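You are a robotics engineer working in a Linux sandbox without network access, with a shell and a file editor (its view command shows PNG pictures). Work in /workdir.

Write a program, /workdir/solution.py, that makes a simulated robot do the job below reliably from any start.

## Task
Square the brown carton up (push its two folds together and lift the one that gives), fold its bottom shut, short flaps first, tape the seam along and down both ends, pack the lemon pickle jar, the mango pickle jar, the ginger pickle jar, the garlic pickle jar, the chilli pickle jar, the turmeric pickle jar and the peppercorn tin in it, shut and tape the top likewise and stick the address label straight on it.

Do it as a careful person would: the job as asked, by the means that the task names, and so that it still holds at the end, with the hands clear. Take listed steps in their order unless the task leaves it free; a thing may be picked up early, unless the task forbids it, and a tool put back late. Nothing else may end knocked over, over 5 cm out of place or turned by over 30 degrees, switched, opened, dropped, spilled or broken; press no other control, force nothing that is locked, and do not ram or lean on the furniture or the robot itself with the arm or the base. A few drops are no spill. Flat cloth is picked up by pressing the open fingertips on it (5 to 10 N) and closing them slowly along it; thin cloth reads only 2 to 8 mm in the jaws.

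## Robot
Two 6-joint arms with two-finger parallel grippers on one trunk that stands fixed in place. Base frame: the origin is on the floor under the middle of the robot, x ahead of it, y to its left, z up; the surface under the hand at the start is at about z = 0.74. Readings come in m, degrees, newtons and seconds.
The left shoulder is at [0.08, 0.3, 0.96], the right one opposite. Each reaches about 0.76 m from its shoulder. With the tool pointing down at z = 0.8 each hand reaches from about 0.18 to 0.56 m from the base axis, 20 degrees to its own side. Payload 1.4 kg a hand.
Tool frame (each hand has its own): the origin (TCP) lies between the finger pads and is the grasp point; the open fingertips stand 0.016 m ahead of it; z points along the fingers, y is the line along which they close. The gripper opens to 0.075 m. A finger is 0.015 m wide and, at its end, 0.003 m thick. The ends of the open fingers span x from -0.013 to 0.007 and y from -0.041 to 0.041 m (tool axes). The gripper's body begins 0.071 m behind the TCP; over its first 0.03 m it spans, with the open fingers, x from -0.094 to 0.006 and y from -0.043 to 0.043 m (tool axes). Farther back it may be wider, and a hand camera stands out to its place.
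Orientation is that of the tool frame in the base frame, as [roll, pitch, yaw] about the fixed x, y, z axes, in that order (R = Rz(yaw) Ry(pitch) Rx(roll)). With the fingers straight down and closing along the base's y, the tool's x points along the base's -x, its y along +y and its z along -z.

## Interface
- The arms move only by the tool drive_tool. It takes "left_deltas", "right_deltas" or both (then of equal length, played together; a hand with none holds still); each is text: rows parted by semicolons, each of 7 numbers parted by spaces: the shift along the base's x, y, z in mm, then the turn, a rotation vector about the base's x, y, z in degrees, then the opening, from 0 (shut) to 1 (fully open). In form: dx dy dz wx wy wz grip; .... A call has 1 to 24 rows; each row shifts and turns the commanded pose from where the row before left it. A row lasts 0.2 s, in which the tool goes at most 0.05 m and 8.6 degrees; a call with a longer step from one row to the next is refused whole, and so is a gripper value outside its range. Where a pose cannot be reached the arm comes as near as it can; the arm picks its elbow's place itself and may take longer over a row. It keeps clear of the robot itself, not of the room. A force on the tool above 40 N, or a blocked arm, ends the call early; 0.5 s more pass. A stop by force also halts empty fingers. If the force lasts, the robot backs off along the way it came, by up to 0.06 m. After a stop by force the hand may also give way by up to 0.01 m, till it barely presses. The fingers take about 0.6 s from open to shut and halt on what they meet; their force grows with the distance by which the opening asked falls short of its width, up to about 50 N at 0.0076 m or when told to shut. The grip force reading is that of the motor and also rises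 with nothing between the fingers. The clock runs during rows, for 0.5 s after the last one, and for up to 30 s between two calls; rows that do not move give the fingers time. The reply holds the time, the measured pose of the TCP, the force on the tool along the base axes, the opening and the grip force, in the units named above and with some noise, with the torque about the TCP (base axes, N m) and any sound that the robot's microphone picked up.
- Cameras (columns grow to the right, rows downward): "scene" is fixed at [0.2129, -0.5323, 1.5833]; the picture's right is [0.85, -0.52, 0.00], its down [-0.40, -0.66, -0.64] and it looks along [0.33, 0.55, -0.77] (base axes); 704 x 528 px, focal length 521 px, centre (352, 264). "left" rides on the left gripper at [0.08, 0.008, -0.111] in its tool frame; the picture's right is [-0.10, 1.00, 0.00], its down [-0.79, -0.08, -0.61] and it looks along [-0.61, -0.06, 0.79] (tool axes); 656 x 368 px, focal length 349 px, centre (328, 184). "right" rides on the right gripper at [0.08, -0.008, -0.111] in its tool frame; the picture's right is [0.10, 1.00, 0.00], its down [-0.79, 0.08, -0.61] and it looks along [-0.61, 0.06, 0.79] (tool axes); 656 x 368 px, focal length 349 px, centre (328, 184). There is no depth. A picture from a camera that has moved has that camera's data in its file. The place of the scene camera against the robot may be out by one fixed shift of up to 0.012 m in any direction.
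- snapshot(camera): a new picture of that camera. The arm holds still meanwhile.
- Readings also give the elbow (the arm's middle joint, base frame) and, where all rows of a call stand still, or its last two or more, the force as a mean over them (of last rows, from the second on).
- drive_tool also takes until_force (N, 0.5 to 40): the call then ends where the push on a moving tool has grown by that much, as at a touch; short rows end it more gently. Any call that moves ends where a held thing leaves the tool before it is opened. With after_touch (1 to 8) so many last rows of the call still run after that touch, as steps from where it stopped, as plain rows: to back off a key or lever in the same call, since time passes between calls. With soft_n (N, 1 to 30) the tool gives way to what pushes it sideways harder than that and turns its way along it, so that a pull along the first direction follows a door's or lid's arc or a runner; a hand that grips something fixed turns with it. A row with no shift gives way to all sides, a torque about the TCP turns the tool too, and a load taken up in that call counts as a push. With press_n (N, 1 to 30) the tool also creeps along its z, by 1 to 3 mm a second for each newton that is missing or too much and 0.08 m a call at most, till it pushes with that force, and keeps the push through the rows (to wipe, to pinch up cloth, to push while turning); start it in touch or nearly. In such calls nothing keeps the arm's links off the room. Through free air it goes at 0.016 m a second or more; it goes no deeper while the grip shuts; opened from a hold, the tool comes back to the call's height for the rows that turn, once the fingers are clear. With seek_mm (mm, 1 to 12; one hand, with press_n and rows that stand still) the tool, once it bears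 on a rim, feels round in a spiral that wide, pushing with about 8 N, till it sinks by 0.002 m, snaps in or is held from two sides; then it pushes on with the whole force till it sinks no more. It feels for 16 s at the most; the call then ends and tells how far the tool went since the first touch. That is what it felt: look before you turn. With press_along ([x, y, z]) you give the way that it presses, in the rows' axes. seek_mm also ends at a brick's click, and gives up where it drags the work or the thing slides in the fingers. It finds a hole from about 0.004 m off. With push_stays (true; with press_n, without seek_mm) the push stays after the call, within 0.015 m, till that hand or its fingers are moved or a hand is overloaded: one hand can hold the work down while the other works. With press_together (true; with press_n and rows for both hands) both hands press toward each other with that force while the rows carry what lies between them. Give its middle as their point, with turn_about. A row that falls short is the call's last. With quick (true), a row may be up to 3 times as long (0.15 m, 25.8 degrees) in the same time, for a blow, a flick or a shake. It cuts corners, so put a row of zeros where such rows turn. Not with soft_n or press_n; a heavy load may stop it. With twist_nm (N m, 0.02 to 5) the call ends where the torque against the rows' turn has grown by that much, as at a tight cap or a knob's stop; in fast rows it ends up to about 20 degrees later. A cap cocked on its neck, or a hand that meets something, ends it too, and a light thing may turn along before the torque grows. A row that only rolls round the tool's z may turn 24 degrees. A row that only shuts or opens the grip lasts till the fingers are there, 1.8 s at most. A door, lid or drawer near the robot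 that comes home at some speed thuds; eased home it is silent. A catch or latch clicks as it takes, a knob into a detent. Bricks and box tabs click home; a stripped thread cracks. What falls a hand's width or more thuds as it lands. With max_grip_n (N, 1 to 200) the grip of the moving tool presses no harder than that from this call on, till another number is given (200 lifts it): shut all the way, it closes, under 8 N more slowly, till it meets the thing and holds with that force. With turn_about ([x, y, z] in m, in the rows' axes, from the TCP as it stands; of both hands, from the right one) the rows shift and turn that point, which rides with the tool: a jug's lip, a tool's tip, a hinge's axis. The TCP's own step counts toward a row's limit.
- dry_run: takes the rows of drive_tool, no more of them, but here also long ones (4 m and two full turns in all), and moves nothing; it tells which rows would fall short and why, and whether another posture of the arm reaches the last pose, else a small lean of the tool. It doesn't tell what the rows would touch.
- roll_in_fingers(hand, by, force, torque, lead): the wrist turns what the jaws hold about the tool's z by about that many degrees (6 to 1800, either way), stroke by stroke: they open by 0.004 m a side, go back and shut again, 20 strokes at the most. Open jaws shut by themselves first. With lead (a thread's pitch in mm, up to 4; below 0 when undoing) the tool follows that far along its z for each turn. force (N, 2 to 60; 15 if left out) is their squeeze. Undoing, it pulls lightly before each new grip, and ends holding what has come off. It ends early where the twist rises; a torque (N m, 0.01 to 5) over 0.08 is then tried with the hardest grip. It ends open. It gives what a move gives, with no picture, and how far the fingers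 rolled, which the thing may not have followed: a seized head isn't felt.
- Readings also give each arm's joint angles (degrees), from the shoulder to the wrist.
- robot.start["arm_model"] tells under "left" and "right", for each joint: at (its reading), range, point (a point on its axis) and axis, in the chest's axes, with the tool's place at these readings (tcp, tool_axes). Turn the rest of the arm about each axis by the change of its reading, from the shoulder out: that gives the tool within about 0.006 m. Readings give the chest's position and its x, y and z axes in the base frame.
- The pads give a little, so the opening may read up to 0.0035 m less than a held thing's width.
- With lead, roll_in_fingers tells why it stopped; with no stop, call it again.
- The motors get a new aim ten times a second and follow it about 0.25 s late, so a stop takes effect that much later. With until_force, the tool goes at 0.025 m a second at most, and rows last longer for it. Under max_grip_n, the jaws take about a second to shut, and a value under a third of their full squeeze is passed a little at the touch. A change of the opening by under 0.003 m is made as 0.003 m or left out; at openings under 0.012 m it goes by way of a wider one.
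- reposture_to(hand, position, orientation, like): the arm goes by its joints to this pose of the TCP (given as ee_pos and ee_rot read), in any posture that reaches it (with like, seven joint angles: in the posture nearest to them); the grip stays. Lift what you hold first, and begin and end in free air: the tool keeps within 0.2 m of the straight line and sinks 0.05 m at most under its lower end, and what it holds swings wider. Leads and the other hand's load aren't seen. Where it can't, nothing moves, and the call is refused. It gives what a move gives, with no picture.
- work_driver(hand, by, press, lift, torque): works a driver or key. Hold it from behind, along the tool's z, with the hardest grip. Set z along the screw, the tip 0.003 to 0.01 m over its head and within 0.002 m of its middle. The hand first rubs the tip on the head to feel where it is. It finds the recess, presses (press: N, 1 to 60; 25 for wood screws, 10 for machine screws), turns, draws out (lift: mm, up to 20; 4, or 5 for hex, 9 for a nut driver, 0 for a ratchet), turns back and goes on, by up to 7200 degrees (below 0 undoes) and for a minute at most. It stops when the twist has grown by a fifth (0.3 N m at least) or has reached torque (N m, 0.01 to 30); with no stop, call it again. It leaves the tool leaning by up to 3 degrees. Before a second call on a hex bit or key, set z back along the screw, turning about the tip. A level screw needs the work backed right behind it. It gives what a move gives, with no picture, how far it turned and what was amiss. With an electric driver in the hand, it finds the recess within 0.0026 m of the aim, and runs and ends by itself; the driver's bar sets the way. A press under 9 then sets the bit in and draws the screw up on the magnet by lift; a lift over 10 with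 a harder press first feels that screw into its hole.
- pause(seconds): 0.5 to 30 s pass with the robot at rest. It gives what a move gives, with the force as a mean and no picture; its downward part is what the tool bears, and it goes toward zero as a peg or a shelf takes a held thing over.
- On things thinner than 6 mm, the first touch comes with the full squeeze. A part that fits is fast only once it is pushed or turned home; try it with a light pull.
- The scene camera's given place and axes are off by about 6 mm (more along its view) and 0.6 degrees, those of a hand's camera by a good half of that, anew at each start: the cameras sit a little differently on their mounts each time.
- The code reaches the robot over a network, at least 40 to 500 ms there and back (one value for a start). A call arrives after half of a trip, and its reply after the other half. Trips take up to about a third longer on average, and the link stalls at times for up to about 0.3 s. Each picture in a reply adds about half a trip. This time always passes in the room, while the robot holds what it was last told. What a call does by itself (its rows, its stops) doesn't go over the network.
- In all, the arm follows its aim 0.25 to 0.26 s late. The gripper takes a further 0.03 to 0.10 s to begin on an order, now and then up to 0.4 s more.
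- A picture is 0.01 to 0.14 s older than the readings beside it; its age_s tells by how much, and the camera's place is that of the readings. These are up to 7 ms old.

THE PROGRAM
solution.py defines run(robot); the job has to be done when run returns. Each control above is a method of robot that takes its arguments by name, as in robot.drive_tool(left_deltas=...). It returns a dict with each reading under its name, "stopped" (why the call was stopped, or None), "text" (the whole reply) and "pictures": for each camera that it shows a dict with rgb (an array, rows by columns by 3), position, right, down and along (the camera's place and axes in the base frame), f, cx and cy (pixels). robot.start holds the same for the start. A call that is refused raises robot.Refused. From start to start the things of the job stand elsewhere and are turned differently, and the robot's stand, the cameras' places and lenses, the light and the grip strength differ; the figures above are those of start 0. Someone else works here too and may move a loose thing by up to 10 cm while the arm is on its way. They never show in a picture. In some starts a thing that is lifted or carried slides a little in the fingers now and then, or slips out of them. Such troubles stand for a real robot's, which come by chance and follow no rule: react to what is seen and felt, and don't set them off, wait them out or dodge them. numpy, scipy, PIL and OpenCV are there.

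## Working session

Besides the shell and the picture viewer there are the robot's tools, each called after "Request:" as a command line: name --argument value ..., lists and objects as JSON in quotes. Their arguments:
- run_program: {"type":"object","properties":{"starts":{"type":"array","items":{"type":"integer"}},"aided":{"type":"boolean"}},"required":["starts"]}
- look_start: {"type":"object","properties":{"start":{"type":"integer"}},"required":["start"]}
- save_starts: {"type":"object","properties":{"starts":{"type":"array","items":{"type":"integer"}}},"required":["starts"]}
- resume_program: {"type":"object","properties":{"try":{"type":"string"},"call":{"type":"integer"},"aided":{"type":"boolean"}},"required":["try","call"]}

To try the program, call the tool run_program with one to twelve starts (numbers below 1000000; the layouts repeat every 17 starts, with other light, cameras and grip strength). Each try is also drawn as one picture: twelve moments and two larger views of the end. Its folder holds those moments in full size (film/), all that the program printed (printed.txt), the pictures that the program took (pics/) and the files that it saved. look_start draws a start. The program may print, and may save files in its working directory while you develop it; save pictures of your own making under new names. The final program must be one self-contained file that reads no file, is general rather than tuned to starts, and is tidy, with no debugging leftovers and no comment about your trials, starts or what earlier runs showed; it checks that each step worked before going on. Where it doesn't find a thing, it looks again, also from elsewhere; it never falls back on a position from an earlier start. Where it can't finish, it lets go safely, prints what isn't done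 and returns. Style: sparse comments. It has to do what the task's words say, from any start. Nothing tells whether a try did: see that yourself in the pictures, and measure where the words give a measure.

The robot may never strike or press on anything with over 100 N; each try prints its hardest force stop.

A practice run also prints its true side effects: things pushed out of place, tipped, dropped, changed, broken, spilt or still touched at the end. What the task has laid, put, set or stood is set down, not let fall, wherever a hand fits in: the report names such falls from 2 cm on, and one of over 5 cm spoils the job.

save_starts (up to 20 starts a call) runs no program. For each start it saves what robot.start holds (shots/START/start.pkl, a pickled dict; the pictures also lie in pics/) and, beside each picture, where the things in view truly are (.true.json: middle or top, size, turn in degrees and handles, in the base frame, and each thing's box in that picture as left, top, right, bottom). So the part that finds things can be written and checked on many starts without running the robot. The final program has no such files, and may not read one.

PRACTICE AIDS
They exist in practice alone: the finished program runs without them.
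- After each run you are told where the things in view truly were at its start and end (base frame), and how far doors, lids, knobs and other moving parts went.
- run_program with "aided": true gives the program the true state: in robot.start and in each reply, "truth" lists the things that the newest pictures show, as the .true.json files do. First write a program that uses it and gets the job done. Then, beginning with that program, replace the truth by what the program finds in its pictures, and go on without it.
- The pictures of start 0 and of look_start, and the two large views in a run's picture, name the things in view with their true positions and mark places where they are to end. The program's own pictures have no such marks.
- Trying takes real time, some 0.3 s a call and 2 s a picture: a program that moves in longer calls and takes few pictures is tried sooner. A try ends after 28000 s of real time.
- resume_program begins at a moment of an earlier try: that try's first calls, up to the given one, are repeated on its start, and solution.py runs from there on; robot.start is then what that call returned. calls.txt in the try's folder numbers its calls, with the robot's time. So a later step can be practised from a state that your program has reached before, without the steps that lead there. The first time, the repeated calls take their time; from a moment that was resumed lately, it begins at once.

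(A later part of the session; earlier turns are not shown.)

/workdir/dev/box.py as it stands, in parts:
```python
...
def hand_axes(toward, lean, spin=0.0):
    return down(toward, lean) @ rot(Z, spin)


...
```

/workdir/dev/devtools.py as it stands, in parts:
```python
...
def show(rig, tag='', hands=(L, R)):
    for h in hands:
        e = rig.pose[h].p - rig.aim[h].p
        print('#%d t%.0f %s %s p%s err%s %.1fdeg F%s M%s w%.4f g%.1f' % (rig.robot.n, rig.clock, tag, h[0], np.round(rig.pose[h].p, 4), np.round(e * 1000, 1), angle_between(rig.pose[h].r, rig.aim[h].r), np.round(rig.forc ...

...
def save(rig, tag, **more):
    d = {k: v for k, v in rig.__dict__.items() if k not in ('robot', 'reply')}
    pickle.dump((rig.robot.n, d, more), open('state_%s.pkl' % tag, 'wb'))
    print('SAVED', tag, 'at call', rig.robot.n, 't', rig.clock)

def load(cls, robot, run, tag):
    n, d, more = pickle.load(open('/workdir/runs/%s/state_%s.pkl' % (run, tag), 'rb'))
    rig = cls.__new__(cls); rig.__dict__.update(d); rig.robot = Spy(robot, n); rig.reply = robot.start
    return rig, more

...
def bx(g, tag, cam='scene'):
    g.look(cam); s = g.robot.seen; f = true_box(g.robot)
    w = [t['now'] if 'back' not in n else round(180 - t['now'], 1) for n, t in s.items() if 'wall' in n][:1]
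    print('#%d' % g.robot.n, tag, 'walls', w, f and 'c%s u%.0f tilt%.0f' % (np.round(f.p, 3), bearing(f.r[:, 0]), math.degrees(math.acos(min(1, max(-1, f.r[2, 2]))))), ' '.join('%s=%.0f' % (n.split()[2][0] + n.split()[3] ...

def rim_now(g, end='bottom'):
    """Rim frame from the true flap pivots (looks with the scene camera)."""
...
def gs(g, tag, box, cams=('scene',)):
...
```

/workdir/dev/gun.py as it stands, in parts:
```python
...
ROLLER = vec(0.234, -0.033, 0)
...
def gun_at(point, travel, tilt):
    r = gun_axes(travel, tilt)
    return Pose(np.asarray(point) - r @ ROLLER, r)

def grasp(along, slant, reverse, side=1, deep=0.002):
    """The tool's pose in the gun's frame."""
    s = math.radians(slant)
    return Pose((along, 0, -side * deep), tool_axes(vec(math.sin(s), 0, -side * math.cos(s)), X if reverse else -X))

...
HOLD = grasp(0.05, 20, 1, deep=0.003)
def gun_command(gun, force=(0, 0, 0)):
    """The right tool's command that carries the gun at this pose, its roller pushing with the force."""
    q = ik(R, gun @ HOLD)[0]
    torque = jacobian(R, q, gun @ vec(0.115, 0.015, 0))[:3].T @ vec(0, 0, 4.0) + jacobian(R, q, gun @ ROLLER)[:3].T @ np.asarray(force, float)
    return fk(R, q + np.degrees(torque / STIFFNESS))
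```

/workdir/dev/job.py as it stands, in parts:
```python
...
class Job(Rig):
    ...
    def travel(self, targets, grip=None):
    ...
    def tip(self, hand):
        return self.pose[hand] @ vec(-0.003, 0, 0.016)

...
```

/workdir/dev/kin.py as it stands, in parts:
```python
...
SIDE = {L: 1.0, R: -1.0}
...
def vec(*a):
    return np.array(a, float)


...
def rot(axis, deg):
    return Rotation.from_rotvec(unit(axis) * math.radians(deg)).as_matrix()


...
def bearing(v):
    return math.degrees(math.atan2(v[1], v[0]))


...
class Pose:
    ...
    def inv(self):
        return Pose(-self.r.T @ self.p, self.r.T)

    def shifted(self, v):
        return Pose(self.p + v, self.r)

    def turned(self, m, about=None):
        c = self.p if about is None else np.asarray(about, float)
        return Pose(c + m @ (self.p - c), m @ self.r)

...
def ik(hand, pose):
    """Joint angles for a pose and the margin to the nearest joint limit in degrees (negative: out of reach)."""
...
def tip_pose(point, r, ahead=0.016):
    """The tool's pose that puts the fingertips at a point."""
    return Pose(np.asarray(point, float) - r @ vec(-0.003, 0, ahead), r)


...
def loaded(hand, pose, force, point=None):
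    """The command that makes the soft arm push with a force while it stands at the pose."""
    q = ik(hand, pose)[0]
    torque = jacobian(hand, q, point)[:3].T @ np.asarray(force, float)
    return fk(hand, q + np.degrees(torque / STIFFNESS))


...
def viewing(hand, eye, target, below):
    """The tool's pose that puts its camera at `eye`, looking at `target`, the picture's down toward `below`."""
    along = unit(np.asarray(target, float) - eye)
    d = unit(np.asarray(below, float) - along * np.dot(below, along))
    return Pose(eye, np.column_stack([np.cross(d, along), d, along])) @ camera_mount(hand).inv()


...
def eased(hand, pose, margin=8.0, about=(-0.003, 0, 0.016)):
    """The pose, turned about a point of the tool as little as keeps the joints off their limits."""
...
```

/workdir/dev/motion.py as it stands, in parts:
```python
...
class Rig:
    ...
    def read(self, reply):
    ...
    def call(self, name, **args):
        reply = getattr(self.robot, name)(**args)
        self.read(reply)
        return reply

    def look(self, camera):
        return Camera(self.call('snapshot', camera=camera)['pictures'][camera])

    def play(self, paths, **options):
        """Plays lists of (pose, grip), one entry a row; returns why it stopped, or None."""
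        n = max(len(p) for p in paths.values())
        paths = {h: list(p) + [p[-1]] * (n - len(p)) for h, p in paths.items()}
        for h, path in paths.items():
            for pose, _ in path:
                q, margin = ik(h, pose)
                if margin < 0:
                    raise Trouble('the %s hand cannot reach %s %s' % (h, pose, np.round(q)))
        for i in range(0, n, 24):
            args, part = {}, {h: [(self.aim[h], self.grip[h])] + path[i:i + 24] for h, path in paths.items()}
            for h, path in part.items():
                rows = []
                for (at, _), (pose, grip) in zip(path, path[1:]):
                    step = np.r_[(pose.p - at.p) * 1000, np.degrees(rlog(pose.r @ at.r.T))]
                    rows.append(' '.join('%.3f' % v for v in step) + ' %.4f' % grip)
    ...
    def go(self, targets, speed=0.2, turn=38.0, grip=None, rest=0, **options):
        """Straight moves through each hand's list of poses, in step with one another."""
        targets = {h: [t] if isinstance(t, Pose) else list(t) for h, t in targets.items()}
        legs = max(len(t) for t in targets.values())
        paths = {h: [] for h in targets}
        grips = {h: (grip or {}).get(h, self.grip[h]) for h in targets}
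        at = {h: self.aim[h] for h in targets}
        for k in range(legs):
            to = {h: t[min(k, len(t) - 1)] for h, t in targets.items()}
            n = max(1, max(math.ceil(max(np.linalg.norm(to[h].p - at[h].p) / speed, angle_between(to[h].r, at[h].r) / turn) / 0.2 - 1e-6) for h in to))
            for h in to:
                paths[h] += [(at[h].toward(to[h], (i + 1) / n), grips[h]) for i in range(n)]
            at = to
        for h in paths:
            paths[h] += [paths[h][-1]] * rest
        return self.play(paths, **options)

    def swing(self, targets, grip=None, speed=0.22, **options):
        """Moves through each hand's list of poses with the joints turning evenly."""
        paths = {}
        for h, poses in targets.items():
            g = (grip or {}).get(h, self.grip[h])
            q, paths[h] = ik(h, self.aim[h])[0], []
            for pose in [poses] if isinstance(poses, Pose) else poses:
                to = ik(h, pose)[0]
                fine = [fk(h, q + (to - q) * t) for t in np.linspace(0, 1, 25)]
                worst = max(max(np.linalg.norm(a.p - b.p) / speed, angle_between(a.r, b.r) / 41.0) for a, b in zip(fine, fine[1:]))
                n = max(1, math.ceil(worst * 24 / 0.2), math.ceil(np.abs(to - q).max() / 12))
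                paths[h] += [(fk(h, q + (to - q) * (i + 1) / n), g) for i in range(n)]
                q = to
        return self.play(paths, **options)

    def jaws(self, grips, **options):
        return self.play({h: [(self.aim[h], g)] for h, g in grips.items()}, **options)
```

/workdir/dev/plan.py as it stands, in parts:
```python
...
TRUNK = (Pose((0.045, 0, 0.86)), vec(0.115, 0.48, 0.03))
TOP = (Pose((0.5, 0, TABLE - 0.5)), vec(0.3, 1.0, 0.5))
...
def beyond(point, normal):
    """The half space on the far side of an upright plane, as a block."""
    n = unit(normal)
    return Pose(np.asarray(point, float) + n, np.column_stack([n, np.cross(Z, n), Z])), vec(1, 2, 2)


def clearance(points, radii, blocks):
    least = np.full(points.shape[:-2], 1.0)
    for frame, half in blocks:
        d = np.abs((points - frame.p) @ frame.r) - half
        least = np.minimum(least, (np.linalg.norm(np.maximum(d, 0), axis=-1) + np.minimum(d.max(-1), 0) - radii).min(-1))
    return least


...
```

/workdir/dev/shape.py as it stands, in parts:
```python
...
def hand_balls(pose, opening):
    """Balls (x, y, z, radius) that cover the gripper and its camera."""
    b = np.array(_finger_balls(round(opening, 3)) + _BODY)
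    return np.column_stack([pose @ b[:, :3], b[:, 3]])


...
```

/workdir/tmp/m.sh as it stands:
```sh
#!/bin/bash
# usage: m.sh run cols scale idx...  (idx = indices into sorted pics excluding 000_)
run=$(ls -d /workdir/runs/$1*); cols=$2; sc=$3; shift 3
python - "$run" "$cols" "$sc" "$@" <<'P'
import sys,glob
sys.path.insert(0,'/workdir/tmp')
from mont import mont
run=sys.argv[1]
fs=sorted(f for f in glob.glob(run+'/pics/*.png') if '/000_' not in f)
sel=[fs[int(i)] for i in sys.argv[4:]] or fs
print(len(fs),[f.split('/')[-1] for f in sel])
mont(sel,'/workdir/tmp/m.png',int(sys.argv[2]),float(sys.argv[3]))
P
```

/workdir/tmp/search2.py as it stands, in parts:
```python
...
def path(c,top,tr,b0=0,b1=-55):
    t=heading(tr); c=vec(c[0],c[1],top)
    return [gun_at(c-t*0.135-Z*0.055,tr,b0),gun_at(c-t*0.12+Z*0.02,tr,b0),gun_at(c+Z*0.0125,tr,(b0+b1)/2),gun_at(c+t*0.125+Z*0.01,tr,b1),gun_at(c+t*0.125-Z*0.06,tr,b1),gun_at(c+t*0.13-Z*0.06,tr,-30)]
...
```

View /workdir/tmp/m.png

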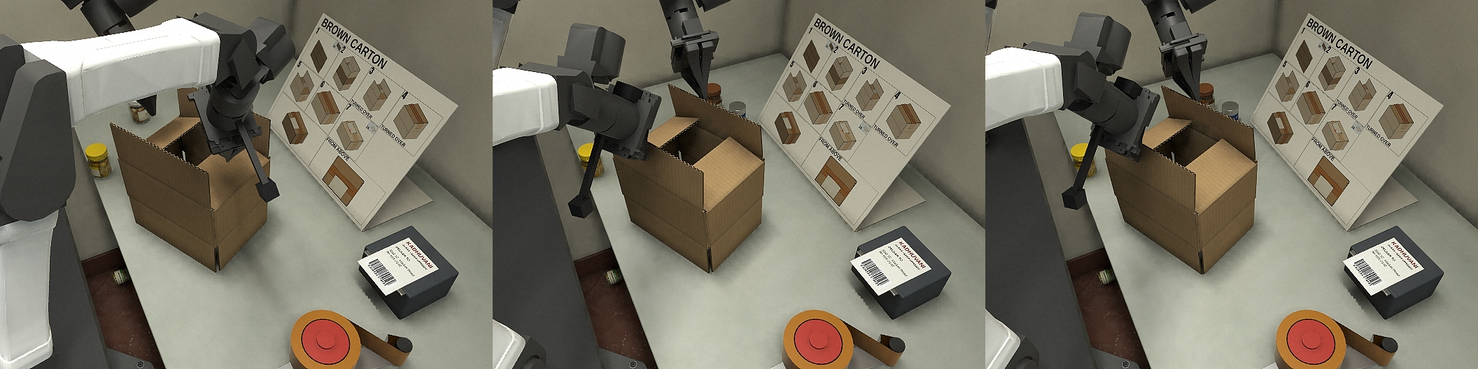

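```bash
cd /workdir; cat > solution.py <<'E'
import sys; sys.path.insert(0,'/workdir/dev')
from job import *
from devtools import *
def run(robot):
    g,m=load(Job,robot,'047_start6','end'); box=m['box']; bias=vec(0,-0.004,0)
    def roller(): return box.inv()@(g.pose[R]@HOLD.inv()@ROLLER)
    def at(x,z,beta,F=(0,0,0),speed=0.05,tag='',cams=(),rest=0):
        g.go({R:gun_command(gun_at(box@(vec(x,0,z)+bias),bearing(box.r[:,0]),beta),box.r@vec(*F))},speed=speed,turn=25,rest=rest)
        bias[1]-=0.3*roller()[1]
        gs(g,tag,box,cams); return roller()
    at(0.075,0.021,-30,(0,0,-5),tag='top')
    g.go({L:g.pose[L].shifted((0.02,0.04,0.015))})
    wall=tip_pose(box@vec(0.085,-0.10,-0.03),g.aim[L].r)
    g.go({L:[wall.shifted(0.05*Z),wall]},rest=1)
    pivot=box@vec(-0.02,0,0); b0=box
    w=tip_pose(box@vec(0.085,-0.08,-0.03),g.aim[L].r); G=gun_at(box@vec(0.075,-0.004,0.021),bearing(box.r[:,0]),-30)
    A=np.linspace(0,22,9)
    g.go({L:[loaded(L,tip_pose(pivot+rot(Z,a)@(w@vec(-.003,0,.016)-pivot),w.r),b0.r@Y*1.5) for a in A],R:[gun_command(G.turned(rot(Z,a),pivot),-3*Z) for a in A]},speed=0.04,rest=1)
    box=rim_now(g); print(box); gs(g,'turned',box); seam=bearing(box.r[:,0])
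    side=tip_pose(box@vec(0.06,-0.058,0.004),hand_axes(seam+120,64,0))
    g.go({L:[wall.shifted(0.03*Z+0.03*Y),wall.shifted(0.08*Z+0.05*Y)]})
    g.swing({L:side.shifted(0.06*Z+0.04*Y)}); g.go({L:side.shifted(0.015*Z)}); g.go({L:loaded(L,side,-12*Z)},speed=0.08); bx(g,'side'); print(box.inv()@g.tip(L))
    bias[:]=0; bias[1]=roller()[1]*0
    p=at(0.09,0.022,-45,(0,0,-5),tag='top',cams=('scene',)); z0=p[2]
    save(g,'end',box=box,bias=bias)
    x=0.09
    for k in range(8):
        x+=0.008; p=at(x,0.022,-48,(0,0,-5),tag='edge')
        if p[2]<z0-0.008: break
    else: return
    gs(g,'over',box,('scene',))
    xw=p[0]+0.004
    at(xw,0.0,-50,(-4,0,-1),tag='corner',cams=('scene',))
    at(xw,-0.015,-50,(-4,0,0),tag='wall')
    at(xw,-0.03,-50,(-4,0,0),tag='wall')
    at(xw,-0.04,-50,(-4,0,0),tag='wall',cams=('scene',L))
    save(g,'down',box=box,bias=bias,xw=xw)
    for b in (-42,-34,-26):
        at(xw,-0.04,b,(-4,0,0),tag='tilt',cams=('scene',) if b==-26 else ())
E
cat > tmp/p.sh <<'E'
#!/bin/bash
# head of printed.txt of the newest run (the run's reply shows its tail), then a montage
run=$(ls -d /workdir/runs/* | tail -n 1); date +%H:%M; n=$1; shift
[ $n -gt 0 ] && cut -c1-170 $run/printed.txt | head -n $n
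[ $# -gt 0 ] && /workdir/tmp/m.sh $(basename $run) "$@"
exit 0
E
chmod +x tmp/p.sh; sed -i 's/sel=\[fs\[int(i)\] for i in sys.argv\[4:\]\] or fs/sel=[fs[int(i)] for i in sys.argv[4:] if -len(fs)<=int(i)<len(fs)] or fs/' tmp/m.sh
```

```text
(no output)
```

Request:
resume_program --try "047_start6" --call 233 --aided true

```text
start 6: the program crashed; ended at 351 s after 6 calls; force stops 0; side effects: pc mango on the floor; pc carton back is still touched; pc gun is still touched; pc mango was dropped, not set down; picture: runs/049_start6/film.png
truly, at the start (base frame, m): brown carton middle [0.435, 0.03, 0.742], turned -90.0 degrees; lemon pickle jar middle [0.26, 0.24, 0.775], turned -124.0 degrees; brown carton inside top [0.393, 0.03, 0.823], turned -90.0 degrees; mango pickle jar middle [0.376, 0.186, 0.775], turned -51.0 degrees; ginger pickle jar middle [0.609, 0.344, 0.775], turned -44.0 degrees; garlic pickle jar middle [0.402, 0.403, 0.775], turned 85.0 degrees; chilli pickle jar middle [0.565, 0.22, 0.775], turned 149.0 degrees; turmeric pickle jar middle [0.604, 0.131, 0.775], turned -24.0 degrees; peppercorn tin middle [0.643, 0.263, 0.766], turned 78.0 degrees; address label middle [0.65, -0.31, 0.815], turned -90.0 degrees; brown carton back bottom flap middle [0.346, -0.13, 0.751], turned to 0.0 degrees (shut 90.0, open 0.0); brown carton front bottom flap middle [0.346, 0.03, 0.742], turned to 0.0 degrees (shut 90.0, open 0.0); brown carton left bottom flap middle [0.35, 0.06, 0.748], turned to 0.0 degrees (shut 90.0, open 0.0); brown carton right bottom flap middle [0.35, -0.16, 0.745], turned to -0.0 degrees (shut 90.0, open 0.0); brown carton back wall middle [0.435, -0.13, 0.751], turned to 178.0 degrees (shut 90.0, open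 0.0); brown carton left wall middle [0.435, 0.06, 0.748], turned to 2.0 degrees (shut 90.0, open 0.0)
truly, at the end (base frame, m): brown carton middle [0.372, -0.126, 0.869], turned -43.0 degrees; lemon pickle jar middle [0.26, 0.24, 0.775], turned -124.0 degrees; brown carton inside top [0.427, -0.066, 0.911], turned -43.0 degrees; mango pickle jar middle [0.23, 0.473, 0.025], turned -90.0 degrees; ginger pickle jar middle [0.609, 0.344, 0.775], turned -44.0 degrees; garlic pickle jar middle [0.402, 0.403, 0.775], turned 85.0 degrees; chilli pickle jar middle [0.565, 0.22, 0.775], turned 149.0 degrees; turmeric pickle jar middle [0.604, 0.131, 0.775], turned -24.0 degrees; peppercorn tin middle [0.643, 0.263, 0.766], turned 78.0 degrees; address label middle [0.65, -0.31, 0.815], turned -90.0 degrees; red tape gun middle [0.368, 0.006, 1.079], turned -33.0 degrees; brown carton back wall middle [0.483, -0.006, 0.869], turned to 90.0 degrees (shut 90.0, open 0.0); brown carton left wall middle [0.345, 0.01, 0.869], turned to 90.0 degrees (shut 90.0, open 0.0); brown carton left bottom flap middle [0.374, -0.017, 0.906], turned to 99.5 degrees (shut 90.0, open 0.0); brown carton back bottom flap middle [0.455, -0.036, 0.916], turned to 90.9 degrees (shut 90.0, open 0.0); brown carton left top flap middle [0.346, 0.009, 0.784], turned to 1.0 degrees (shut 90.0, open 0.0)
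truly, parts that move: brown carton back bottom flap turns from 90 (shut) to 0 (open) degrees: 0 at the start, 0 to 90.9 on the way, 90.9 at the end; brown carton front bottom flap turns from 90 (shut) to 0 (open) degrees: 0 at the start, 0 to 90.9 on the way, 90.8 at the end; brown carton left bottom flap turns from 90 (shut) to 0 (open) degrees: 0 at the start, 0 to 99.5 on the way, 99.5 at the end; brown carton right bottom flap turns from 90 (shut) to 0 (open) degrees: -0 at the start, -0 to 99.9 on the way, 99.8 at the end; brown carton back wall turns from 90 (shut) to 0 (open) degrees: 178 at the start, 90 to 178 on the way, 90 at the end; brown carton left wall turns from 90 (shut) to 0 (open) degrees: 2 at the start, 2 to 90 on the way, 90 at the end; brown carton left top flap turns from 90 (shut) to 0 (open) degrees: 1 at the start, 1 to 1 on the way, 1 at the end
#234 top roller [ 0.072 -0.009  0.026] beta -31 roll -1 yaw 1 F [0. 1. 0.] [ 0.002  0.002 -0.048] bb=91 fb=91 
Pose([ 0.4264 -0.0631  0.9166], z[0. 0. 1.] x[-0.736  0.677  0.   ])
#239 turned roller [ 0.064 -0.026  0.03 ] beta -29 roll -1 yaw -12 F [ 1. -2.  2.] [ 0.     0.    -0.048] bb=91 
Traceback (most recent call last):
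  File "solution.py", line 21, in run
    g.go({L:[wall.shifted(0.03*Z+0.03*Y),wall.shifted(0.08*Z+0.05*Y)]})
    ~~~~^^^^^^^^^^^^^^^^^^^^^^^^^^^^^^^^^^^^^^^^^^^^^^^^^^^^^^^^^^^^^^^
  File "/workdir/dev/motion.py", line 123, in go
    return self.play(paths, **options)
           ~~~~~~~~~^^^^^^^^^^^^^^^^^^
  File "/workdir/dev/motion.py", line 70, in play
    raise Trouble('the %s hand cannot reach %s %s' % (h, pose, np.round(q)))
motion.Trouble: the left hand cannot reach Pose([0.4932 0.135  0.9521], z[-0.189 -0.857 -0.48 ] x[-0.108 -0.468  0.877]) [ -0.  59.  53.  90. -59. -65.]
```

```bash
cd /workdir; tmp/p.sh 14 3 0.75 -7 -6 -5 -4 -3 -1
```

```text
00:19
#234 top roller [ 0.072 -0.009  0.026] beta -31 roll -1 yaw 1 F [0. 1. 0.] [ 0.002  0.002 -0.048] bb=91 fb=91 
Pose([ 0.4264 -0.0631  0.9166], z[0. 0. 1.] x[-0.736  0.677  0.   ])
#239 turned roller [ 0.064 -0.026  0.03 ] beta -29 roll -1 yaw -12 F [ 1. -2.  2.] [ 0.     0.    -0.048] bb=91 
Traceback (most recent call last):
  File "solution.py", line 21, in run
    g.go({L:[wall.shifted(0.03*Z+0.03*Y),wall.shifted(0.08*Z+0.05*Y)]})
    ~~~~^^^^^^^^^^^^^^^^^^^^^^^^^^^^^^^^^^^^^^^^^^^^^^^^^^^^^^^^^^^^^^^
  File "/workdir/dev/motion.py", line 123, in go
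    return self.play(paths, **options)
           ~~~~~~~~~^^^^^^^^^^^^^^^^^^
3 ['295_scene.png', '301_scene.png']
```

View /workdir/tmp/m.png

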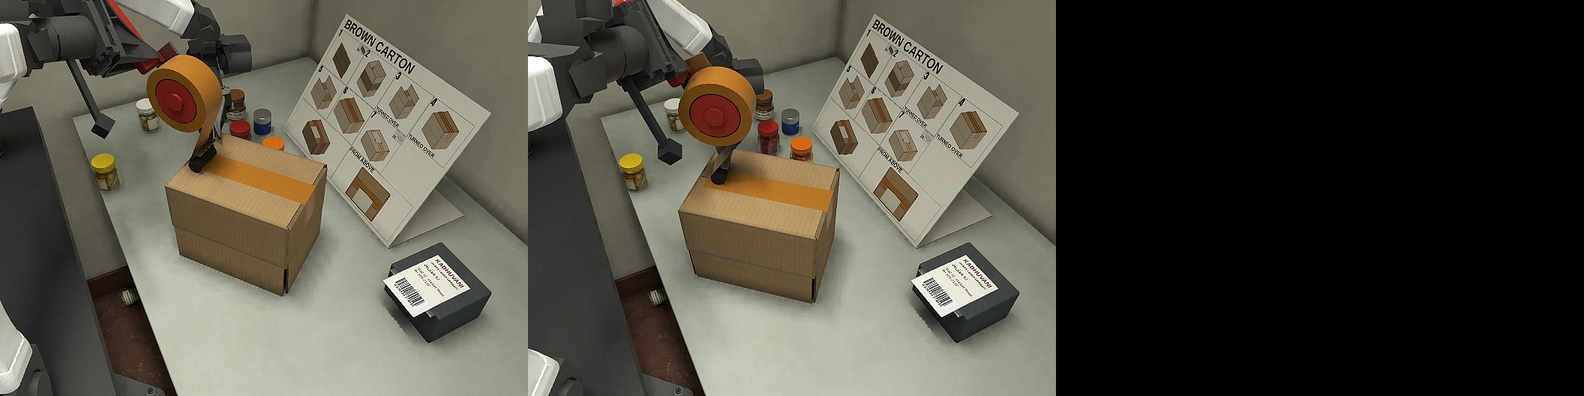

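```bash
cd /workdir; python - <<'E'
s=open('dev/motion.py').read()
s=s.replace("""        targets = {h: [t] if isinstance(t, Pose) else list(t) for h, t in targets.items()}
        legs""","""        targets = {h: [eased(h, p, 4) for p in ([t] if isinstance(t, Pose) else t)] for h, t in targets.items()}
        legs""")
s=s.replace("to = ik(h, pose)[0]","to = ik(h, eased(h, pose, 4))[0]").replace("if margin < 0:","if margin < -4:")
open('dev/motion.py','w').write(s)
E
sed -i 's/    bias\[:\]=0; bias\[1\]=roller()\[1\]\*0/    bias[:]=0; at(0.07,0.021,-32,(0,0,-3),tag="back")/' solution.py
```

```text
(no output)
```

Request:
resume_program --try "047_start6" --call 233 --aided true

```text
start 6: the program ran to its end; ended at 381 s after 30 calls; force stops 0; side effects: pc mango on the floor; pc carton back bottom is still touched; pc gun is still touched; pc mango was dropped, not set down; picture: runs/050_start6/film.png
truly, at the start (base frame, m): brown carton middle [0.435, 0.03, 0.742], turned -90.0 degrees; lemon pickle jar middle [0.26, 0.24, 0.775], turned -124.0 degrees; brown carton inside top [0.393, 0.03, 0.823], turned -90.0 degrees; mango pickle jar middle [0.376, 0.186, 0.775], turned -51.0 degrees; ginger pickle jar middle [0.609, 0.344, 0.775], turned -44.0 degrees; garlic pickle jar middle [0.402, 0.403, 0.775], turned 85.0 degrees; chilli pickle jar middle [0.565, 0.22, 0.775], turned 149.0 degrees; turmeric pickle jar middle [0.604, 0.131, 0.775], turned -24.0 degrees; peppercorn tin middle [0.643, 0.263, 0.766], turned 78.0 degrees; address label middle [0.65, -0.31, 0.815], turned -90.0 degrees; brown carton back bottom flap middle [0.346, -0.13, 0.751], turned to 0.0 degrees (shut 90.0, open 0.0); brown carton front bottom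 flap middle [0.346, 0.03, 0.742], turned to 0.0 degrees (shut 90.0, open 0.0); brown carton left bottom flap middle [0.35, 0.06, 0.748], turned to 0.0 degrees (shut 90.0, open 0.0); brown carton right bottom flap middle [0.35, -0.16, 0.745], turned to -0.0 degrees (shut 90.0, open 0.0); brown carton back wall middle [0.435, -0.13, 0.751], turned to 178.0 degrees (shut 90.0, open 0.0); brown carton left wall middle [0.435, 0.06, 0.748], turned to 2.0 degrees (shut 90.0, open 0.0)
truly, at the end (base frame, m): brown carton middle [0.372, -0.125, 0.869], turned -44.0 degrees; lemon pickle jar middle [0.26, 0.24, 0.775], turned -124.0 degrees; brown carton inside top [0.429, -0.066, 0.911], turned -44.0 degrees; mango pickle jar middle [0.23, 0.473, 0.025], turned -90.0 degrees; ginger pickle jar middle [0.609, 0.344, 0.775], turned -44.0 degrees; garlic pickle jar middle [0.402, 0.403, 0.775], turned 85.0 degrees; chilli pickle jar middle [0.565, 0.22, 0.775], turned 149.0 degrees; turmeric pickle jar middle [0.604, 0.131, 0.775], turned -24.0 degrees; peppercorn tin middle [0.643, 0.263, 0.766], turned 78.0 degrees; address label middle [0.65, -0.31, 0.815], turned -90.0 degrees; red tape gun middle [0.322, 0.038, 1.019], turned -47.0 degrees; brown carton back bottom flap middle [0.457, -0.036, 0.916], turned to 90.9 degrees (shut 90.0, open 0.0); brown carton left bottom flap middle [0.377, -0.016, 0.906], turned to 99.5 degrees (shut 90.0, open 0.0); brown carton back wall middle [0.485, -0.006, 0.869], turned to 90.0 degrees (shut 90.0, open 0.0); brown carton left wall middle [0.348, 0.012, 0.869], turned to 90.0 degrees (shut 90.0, open 0.0); brown carton front bottom flap middle [0.4, -0.095, 0.917], turned to 90.7 degrees (shut 90.0, open 0.0)
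truly, parts that move: brown carton back bottom flap turns from 90 (shut) to 0 (open) degrees: 0 at the start, 0 to 90.9 on the way, 90.9 at the end; brown carton front bottom flap turns from 90 (shut) to 0 (open) degrees: 0 at the start, 0 to 90.8 on the way, 90.7 at the end; brown carton left bottom flap turns from 90 (shut) to 0 (open) degrees: 0 at the start, 0 to 99.5 on the way, 99.5 at the end; brown carton right bottom flap turns from 90 (shut) to 0 (open) degrees: -0 at the start, -0 to -0 on the way, -0 at the end; brown carton back wall turns from 90 (shut) to 0 (open) degrees: 178 at the start, 90 to 178 on the way, 90 at the end; brown carton left wall turns from 90 (shut) to 0 (open) degrees: 2 at the start, 2 to 90 on the way, 90 at the end; brown carton back top flap turns from 90 (shut) to 0 (open) degrees: 3.7 at the start, 3.7 to 3.7 on the way, 3.7 at the end; brown carton left top flap turns from 90 (shut) to 0 (open) degrees: 1 at the start, 1 to 1 on the way, 1 at the end
#234 top roller [ 0.073 -0.011  0.026] beta -31 roll -1 yaw 1 F [0. 1. 0.] [ 0.002  0.002 -0.048] bb=91 fb=91 
Pose([ 0.4259 -0.0647  0.9165], z[0. 0. 1.] x[-0.722  0.692  0.   ])
#239 turned roller [ 0.066 -0.027  0.03 ] beta -29 roll -2 yaw -13 F [ 1. -2.  2.] [ 0.     0.    -0.048] bb=91 
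#244 side walls [90.0] c[ 0.426 -0.065  0.869] u136 tilt180 bb=91 fb=91 lb=100 
[ 0.0538 -0.064   0.0096]
#245 back roller [ 0.069 -0.004  0.028] beta -32 roll -1 yaw -0 F [-3.  3. -3.] [-0.001  0.    -0.048] bb=91 fb=91 
#247 top roller [0.085 0.001 0.029] beta -45 roll -0 yaw 1 F [-2.  1.  2.] [-0.001 -0.    -0.048] bb=91 fb=91 
SAVED end at call 247 t 364.9
#248 edge roller [0.09  0.002 0.029] beta -48 roll -0 yaw 1 F [-3.  3.  1.] [-0.001 -0.001 -0.048] bb=91 fb=91 
  [249 drive_tool]  {'heard': 'rip'}
#249 edge roller [0.096 0.003 0.029] beta -49 roll -0 yaw 1 F [-2.  2.  0.] [-0.001 -0.001 -0.048] bb=91 fb=91 
#250 edge roller [0.103 0.003 0.029] beta -49 roll -0 yaw 1 F [-3.  2.  0.] [-0.001 -0.001 -0.048] bb=91 fb=91 
#251 edge roller [0.126 0.    0.015] beta -47 roll 0 yaw -0 F [-2.  2. -4.] [-0.001 -0.001 -0.048] bb=91 fb=91 
#252 over roller [0.126 0.    0.015] beta -47 roll 0 yaw -0 F [-2.  2. -4.] [-0.001 -0.001 -0.048] bb=91 fb=91 
#254 corner roller [0.12  0.005 0.002] beta -51 roll 2 yaw 1 F [ 1.  3. -3.] [-0.001 -0.001 -0.048] bb=91 fb=91 
#255 wall roller [ 0.121  0.001 -0.007] beta -51 roll 0 yaw 1 F [ 5. -2. -1.] [-0.001 -0.001 -0.048] bb=91 fb=91 
#256 wall roller [ 0.121 -0.    -0.022] beta -51 roll 0 yaw 1 F [ 5. -1. -1.] [-0.001 -0.001 -0.048] bb=91 fb=91 
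#259 wall roller [ 0.121 -0.    -0.031] beta -51 roll 0 yaw 1 F [ 3.  1. -1.] [-0.001 -0.001 -0.048] bb=91 fb=91 
SAVED down at call 259 t 375.2
#260 tilt roller [ 0.12  -0.001 -0.038] beta -44 roll 1 yaw 1 F [ 4. -2. -5.] [-0.001 -0.001 -0.048] bb=91 fb=91 
  [261 drive_tool]  {'heard': 'snap'}
#261 tilt roller [ 0.121 -0.003 -0.037] beta -37 roll 0 yaw 0 F [ 5. -2. -5.] [-0.001 -0.001 -0.048] bb=91 fb=91 
#263 tilt roller [ 0.123 -0.007 -0.032] beta -28 roll -1 yaw 0 F [ 5. -3. -4.] [-0.001 -0.001 -0.048] bb=91 fb=91
```

```bash
cd /workdir; tmp/p.sh 14 3 0.75 -7 -6 -5 -4 -3 -1
```

```text
00:21
#234 top roller [ 0.073 -0.011  0.026] beta -31 roll -1 yaw 1 F [0. 1. 0.] [ 0.002  0.002 -0.048] bb=91 fb=91 
Pose([ 0.4259 -0.0647  0.9165], z[0. 0. 1.] x[-0.722  0.692  0.   ])
#239 turned roller [ 0.066 -0.027  0.03 ] beta -29 roll -2 yaw -13 F [ 1. -2.  2.] [ 0.     0.    -0.048] bb=91 
#244 side walls [90.0] c[ 0.426 -0.065  0.869] u136 tilt180 bb=91 fb=91 lb=100 
[ 0.0538 -0.064   0.0096]
#245 back roller [ 0.069 -0.004  0.028] beta -32 roll -1 yaw -0 F [-3.  3. -3.] [-0.001  0.    -0.048] bb=91 fb=91 
#247 top roller [0.085 0.001 0.029] beta -45 roll -0 yaw 1 F [-2.  1.  2.] [-0.001 -0.    -0.048] bb=91 fb=91 
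SAVED end at call 247 t 364.9
#248 edge roller [0.09  0.002 0.029] beta -48 roll -0 yaw 1 F [-3.  3.  1.] [-0.001 -0.001 -0.048] bb=91 fb=91 
  [249 drive_tool]  {'heard': 'rip'}
#249 edge roller [0.096 0.003 0.029] beta -49 roll -0 yaw 1 F [-2.  2.  0.] [-0.001 -0.001 -0.048] bb=91 fb=91 
#250 edge roller [0.103 0.003 0.029] beta -49 roll -0 yaw 1 F [-3.  2.  0.] [-0.001 -0.001 -0.048] bb=91 fb=91 
#251 edge roller [0.126 0.    0.015] beta -47 roll 0 yaw -0 F [-2.  2. -4.] [-0.001 -0.001 -0.048] bb=91 fb=91 
#252 over roller [0.126 0.    0.015] beta -47 roll 0 yaw -0 F [-2.  2. -4.] [-0.001 -0.001 -0.048] bb=91 fb=91 
10 ['307_scene.png', '310_scene.png', '315_scene.png', '317_scene.png', '321_scene.png', '326_scene.png']
```

View /workdir/tmp/m.png

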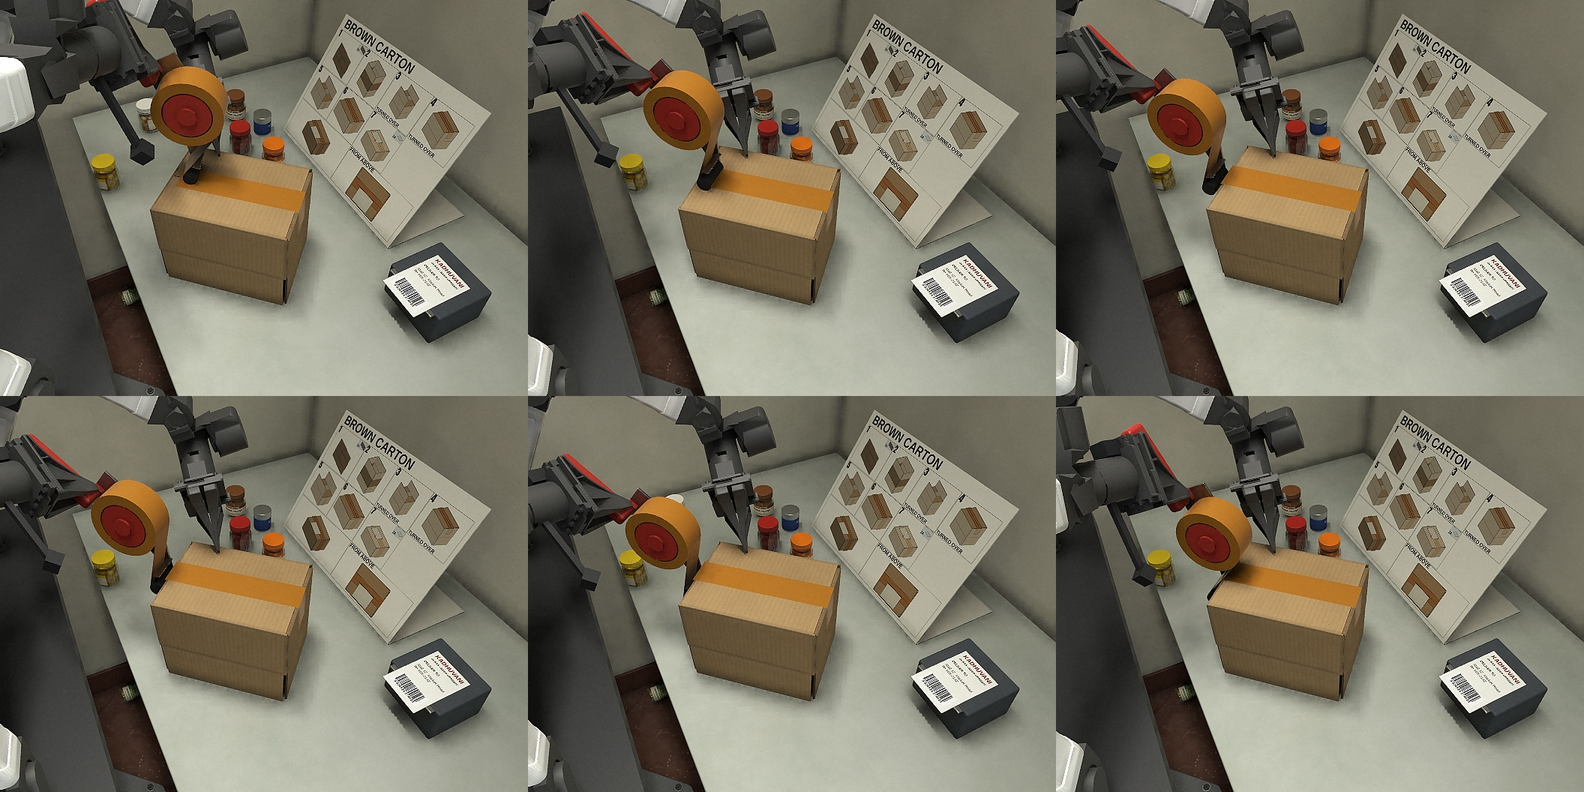

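```bash
cd /workdir; cat > tmp/a4.py <<'E'
import sys; sys.path.insert(0,'/workdir/dev')
from job import *
for H,c in ((136,(0.426,-0.065)),(146,(0.445,-0.06))):
  box=Pose((*c,0),rot(Z,H))
  for h,s in ((L,-1),(R,1)):
    res=[]
    for to in range(-60,61,15):
      for lean in (45,60,75):
        for spin in (0,90,180,270):
            r=hand_axes(H-s*90+to,lean,spin); m=99;cl=1
            for z in (0.80,0.84,0.91):
                p=tip_pose(box@vec(0,s*0.08,z),r); m=min(m,ik(h,p)[1],ik(h,loaded(h,p,box.r@Y*-s*8))[1])
                b=hand_balls(p,0); b=b[(p.inv()@b[:,:3])[:,2]<-0.02]
                cl=min(cl,clearance(b[:,:3],b[:,3],[beyond(box@vec(0,s*0.08,0),box.r@Y*-s),TRUNK,TOP]))
            if cl>0.015: res.append((round(m),round(float(cl),3),to,lean,spin))
    print(H,h,sorted(res)[::-1][:5])
E
python tmp/a4.py
```

```text
136 left [(23, 0.022, 30, 60, 180), (6, 0.028, 30, 75, 270), (1, 0.023, 30, 60, 270), (-5, 0.015, 45, 60, 180), (-5, 0.015, 30, 45, 270)]
136 right [(27, 0.021, 15, 60, 90), (26, 0.015, 45, 60, 180), (25, 0.021, 0, 45, 90), (21, 0.017, 15, 60, 0), (18, 0.019, -15, 45, 90)]
146 left [(21, 0.023, 30, 60, 270), (13, 0.028, 30, 75, 270), (10, 0.015, 30, 45, 270), (7, 0.022, 30, 60, 180), (6, 0.028, 15, 60, 180)]
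146 right [(38, 0.021, 0, 45, 90), (35, 0.017, 15, 60, 0), (33, 0.021, 15, 60, 90), (30, 0.029, 0, 60, 90), (29, 0.019, -15, 45, 90)]
```

```bash
cd /workdir; cat > solution.py <<'E'
import sys; sys.path.insert(0,'/workdir/dev')
from job import *
from devtools import *
def run(robot):
    g,m=load(Job,robot,'050_start6','down'); box=m['box']; bias=m['bias']; xw=m['xw']; seam=bearing(box.r[:,0])
    def at(x,z,beta,F=(0,0,0),speed=0.05):
        g.go({R:gun_command(gun_at(box@(vec(x,0,z)+bias),seam,beta),box.r@vec(*F))},speed=speed,turn=25)
    at(xw,-0.045,-48,(-4,0,0)); at(xw,-0.045,-35,(-4,0,0)); at(xw+0.02,-0.04,-35); gs(g,'cut',box)
    g.go({L:g.pose[L].shifted((0.0,0.08,0.05))}); at(xw+0.02,0.06,-25,speed=0.1); at(0,0.08,-25,speed=0.15)
    G2=Pose((0.40,-0.45,0.769),rot(Z,55)); V=grasp(0.05,20,1,deep=0.003)
    T=gun_command(gun_at(box@vec(-0.2,0.05,0.05),seam,0))
    g.swing({R:[T,(G2@V).shifted((0,0,0.16))]}); g.go({R:(G2@V).shifted((0,0,0.03))},speed=0.1); g.go({R:(G2@V).shifted((0,0,0.003))},speed=0.05,rest=2); show(g,'gun',[R])
    g.jaws({R:0.7}); g.go({R:(G2@V).shifted((0,0,0.1))}); g.look('scene'); print(g.robot.seen.get('red tape gun'))
    g.blocks={'box':(box.shifted(-0.088*Z),vec(0.11,0.08,0.088))}
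    g.travel({L:eased(L,viewing(L,box@vec(0.24,-0.03,0.06),box@vec(0.11,0,-0.03),-Z),8)}); g.look(L)
    save(g,'taped',box=box)
    axes={L:hand_axes(seam+120,60,180),R:hand_axes(seam-75,60,0)}
    def pinch(z,off=0,F=0,x=0.015):
        return {h:loaded(h,eased(h,tip_pose(box@vec(x,-SIDE[h]*(0.08+off),0)*vec(1,1,0)+z*Z,axes[h])),box.r@Y*SIDE[h]*F).shifted(bias[h]) for h in (L,R)}
    bias={L:0*Z,R:0*Z}
    def tips(tag):
        print(tag,[np.round(box.inv()@g.tip(h)+Z*box.p[2],3) for h in (L,R)]); bx(g,tag)
    g.travel(pinch(0.822,0.035),grip={L:0,R:0}); g.go(pinch(0.822,0.012),speed=0.08,rest=1); tips('near')
    bias={h:g.aim[h].p-g.pose[h].p for h in (L,R)}
    g.go(pinch(0.822,0,8),speed=0.05,rest=1); tips('pinch'); save(g,'pinch',box=box,bias=bias)
    for z in (0.85,0.88,0.91): g.go(pinch(z,0,8),speed=0.06,rest=1); tips('lift')
    g.call('pause',seconds=1.5); tips('hang')
    g.go(pinch(0.865,0,8),speed=0.06,rest=1); tips('low')
    g.go(pinch(0.835,0,8),speed=0.04,rest=1); tips('down')
    g.go(pinch(0.835,0.03),speed=0.05); tips('free'); save(g,'upright')
E
```

```text
(no output)
```

Request:
resume_program --try "050_start6" --call 259 --aided true

```text
start 6: the program ran to its end; ended at 438 s after 36 calls; force stops 0; side effects: pc mango on the floor; pc mango was dropped, not set down; picture: runs/051_start6/film.png
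truly, at the start (base frame, m): brown carton middle [0.435, 0.03, 0.742], turned -90.0 degrees; lemon pickle jar middle [0.26, 0.24, 0.775], turned -124.0 degrees; brown carton inside top [0.393, 0.03, 0.823], turned -90.0 degrees; mango pickle jar middle [0.376, 0.186, 0.775], turned -51.0 degrees; ginger pickle jar middle [0.609, 0.344, 0.775], turned -44.0 degrees; garlic pickle jar middle [0.402, 0.403, 0.775], turned 85.0 degrees; chilli pickle jar middle [0.565, 0.22, 0.775], turned 149.0 degrees; turmeric pickle jar middle [0.604, 0.131, 0.775], turned -24.0 degrees; peppercorn tin middle [0.643, 0.263, 0.766], turned 78.0 degrees; address label middle [0.65, -0.31, 0.815], turned -90.0 degrees; brown carton back bottom flap middle [0.346, -0.13, 0.751], turned to 0.0 degrees (shut 90.0, open 0.0); brown carton front bottom flap middle [0.346, 0.03, 0.742], turned to 0.0 degrees (shut 90.0, open 0.0); brown carton left bottom flap middle [0.35, 0.06, 0.748], turned to 0.0 degrees (shut 90.0, open 0.0); brown carton right bottom flap middle [0.35, -0.16, 0.745], turned to -0.0 degrees (shut 90.0, open 0.0); brown carton back wall middle [0.435, -0.13, 0.751], turned to 178.0 degrees (shut 90.0, open 0.0); brown carton left wall middle [0.435, 0.06, 0.748], turned to 2.0 degrees (shut 90.0, open 0.0)
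truly, at the end (base frame, m): brown carton middle [0.362, -0.13, 0.869], turned -45.0 degrees; lemon pickle jar middle [0.26, 0.24, 0.775], turned -124.0 degrees; brown carton inside top [0.42, -0.072, 0.911], turned -45.0 degrees; ginger pickle jar middle [0.609, 0.344, 0.775], turned -44.0 degrees; garlic pickle jar middle [0.402, 0.403, 0.775], turned 85.0 degrees; turmeric pickle jar middle [0.604, 0.131, 0.775], turned -24.0 degrees; peppercorn tin middle [0.643, 0.263, 0.766], turned 78.0 degrees; address label middle [0.65, -0.31, 0.815], turned -90.0 degrees; brown carton back wall middle [0.477, -0.014, 0.869], turned to 90.0 degrees (shut 90.0, open 0.0); brown carton front top flap middle [0.362, -0.13, 0.78], turned to 0.5 degrees (shut 90.0, open 0.0); brown carton back top flap middle [0.477, -0.014, 0.78], turned to 0.7 degrees (shut 90.0, open 0.0); brown carton back bottom flap middle [0.449, -0.043, 0.917], turned to 90.7 degrees (shut 90.0, open 0.0); brown carton front bottom flap middle [0.391, -0.101, 0.917], turned to 90.6 degrees (shut 90.0, open 0.0); brown carton left bottom flap middle [0.369, -0.022, 0.908], turned to 97.4 degrees (shut 90.0, open 0.0); brown carton left wall middle [0.341, 0.007, 0.869], turned to 90.0 degrees (shut 90.0, open 0.0); brown carton right bottom flap middle [0.471, -0.123, 0.907], turned to 99.1 degrees (shut 90.0, open 0.0)
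truly, parts that move: brown carton back bottom flap turns from 90 (shut) to 0 (open) degrees: 0 at the start, 0 to 90.9 on the way, 90.7 at the end; brown carton front bottom flap turns from 90 (shut) to 0 (open) degrees: 0 at the start, 0 to 90.8 on the way, 90.6 at the end; brown carton left bottom flap turns from 90 (shut) to 0 (open) degrees: 0 at the start, 0 to 99.5 on the way, 97.4 at the end; brown carton right bottom flap turns from 90 (shut) to 0 (open) degrees: -0 at the start, -0 to 99.4 on the way, 99.1 at the end; brown carton back wall turns from 90 (shut) to 0 (open) degrees: 178 at the start, 90 to 178 on the way, 90 at the end; brown carton left wall turns from 90 (shut) to 0 (open) degrees: 2 at the start, 2 to 90 on the way, 90 at the end; brown carton back top flap turns from 90 (shut) to 0 (open) degrees: 3.7 at the start, 0.4 to 3.7 on the way, 0.7 at the end; brown carton left top flap turns from 90 (shut) to 0 (open) degrees: 1 at the start, 1 to 1 on the way, 1 at the end
  [261 drive_tool]  {'heard': 'snap'}
#263 cut roller [ 0.147  0.003 -0.043] beta -36 roll 1 yaw -1 F [-2.  3. -5.] [-0.001 -0.001 -0.048] bb=91 fb=91 
#270 t398 gun r p[ 0.4279 -0.4118  0.769 ] err[-0.8 -2.8  0. ] 2.5deg F[-0.4 -0.  -0.1] M[-0.06 -0.06  0.03] w0.0217 g57.8
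{'name': 'red tape gun', 'centre': [0.442, -0.371, 0.769], 'size': [0.307, 0.125, 0.058], 'yaw': 51.0, 'tilt': 0, 'foot_top_z': [0.74, 0.798], 'handles': [[0.397, -0.455, 0.769]]}
SAVED taped at call 275 t 406.6
near [array([ 0.017, -0.093,  0.813]), array([0.018, 0.094, 0.822])]
#279 near walls [90.0] c[ 0.427 -0.067  0.869] u137 tilt180 bb=91 bt=0 fb=91 ft=1 lt=1 
pinch [array([ 0.015, -0.085,  0.819]), array([0.015, 0.082, 0.822])]
#281 pinch walls [90.0] c[ 0.425 -0.07   0.869] u137 tilt180 bb=91 bt=0 fb=91 ft=0 lb=99 
SAVED pinch at call 281 t 421.5
lift [array([ 0.015, -0.082,  0.844]), array([0.018, 0.086, 0.84 ])]
#283 lift walls [90.0] c[ 0.419 -0.074  0.889] u136 tilt178 bb=91 bt=0 fb=91 ft=-1 lt=1 
lift [array([ 0.014, -0.082,  0.873]), array([0.017, 0.086, 0.869])]
#285 lift walls [90.0] c[ 0.419 -0.074  0.919] u135 tilt178 bb=91 bt=0 fb=91 ft=-1 lb=98 lt=1 
lift [array([ 0.014, -0.082,  0.901]), array([0.017, 0.086, 0.899])]
#287 lift walls [90.0] c[ 0.42  -0.074  0.947] u136 tilt178 bb=91 bt=0 fb=91 ft=-1 lb=98 lt=1 
hang [array([ 0.014, -0.082,  0.901]), array([0.017, 0.086, 0.899])]
#289 hang walls [90.0] c[ 0.42  -0.074  0.947] u136 tilt178 bb=91 bt=0 fb=91 ft=-1 lb=98 lt=1 
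low [array([ 0.012, -0.086,  0.871]), array([0.013, 0.082, 0.865])]
#291 low walls [90.0] c[ 0.424 -0.073  0.916] u136 tilt177 bb=91 bt=0 fb=91 ft=-1 lb=98 lt=1 
down [array([ 0.011, -0.086,  0.841]), array([0.013, 0.081, 0.835])]
#293 down walls [90.0] c[ 0.425 -0.073  0.886] u136 tilt177 bb=91 bt=0 fb=91 ft=-1 lt=1 
free [array([ 0.014, -0.107,  0.846]), array([0.013, 0.106, 0.834])]
#295 free walls [90.0] c[ 0.42  -0.072  0.869] u135 tilt180 bb=91 bt=1 fb=91 ft=0 lb=97 rb=99 
SAVED upright at call 295 t 437.0
```

```bash
cd /workdir; tmp/p.sh 6 4 0.6 1 2 3 4 5 6 7 8 9 10 11
```

```text
00:27
  [261 drive_tool]  {'heard': 'snap'}
#263 cut roller [ 0.147  0.003 -0.043] beta -36 roll 1 yaw -1 F [-2.  3. -5.] [-0.001 -0.001 -0.048] bb=91 fb=91 
#270 t398 gun r p[ 0.4279 -0.4118  0.769 ] err[-0.8 -2.8  0. ] 2.5deg F[-0.4 -0.  -0.1] M[-0.06 -0.06  0.03] w0.0217 g57.8
{'name': 'red tape gun', 'centre': [0.442, -0.371, 0.769], 'size': [0.307, 0.125, 0.058], 'yaw': 51.0, 'tilt': 0, 'foot_top_z': [0.74, 0.798], 'handles': [[0.397, -0.455,
SAVED taped at call 275 t 406.6
near [array([ 0.017, -0.093,  0.813]), array([0.018, 0.094, 0.822])]
13 ['329_scene.png', '340_scene.png', '342_left.png', '346_scene.png', '348_scene.png', '350_scene.png', '352_scene.png', '354_scene.png', '356_scene.png', '358_scene.png', '360_scene.png']
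```

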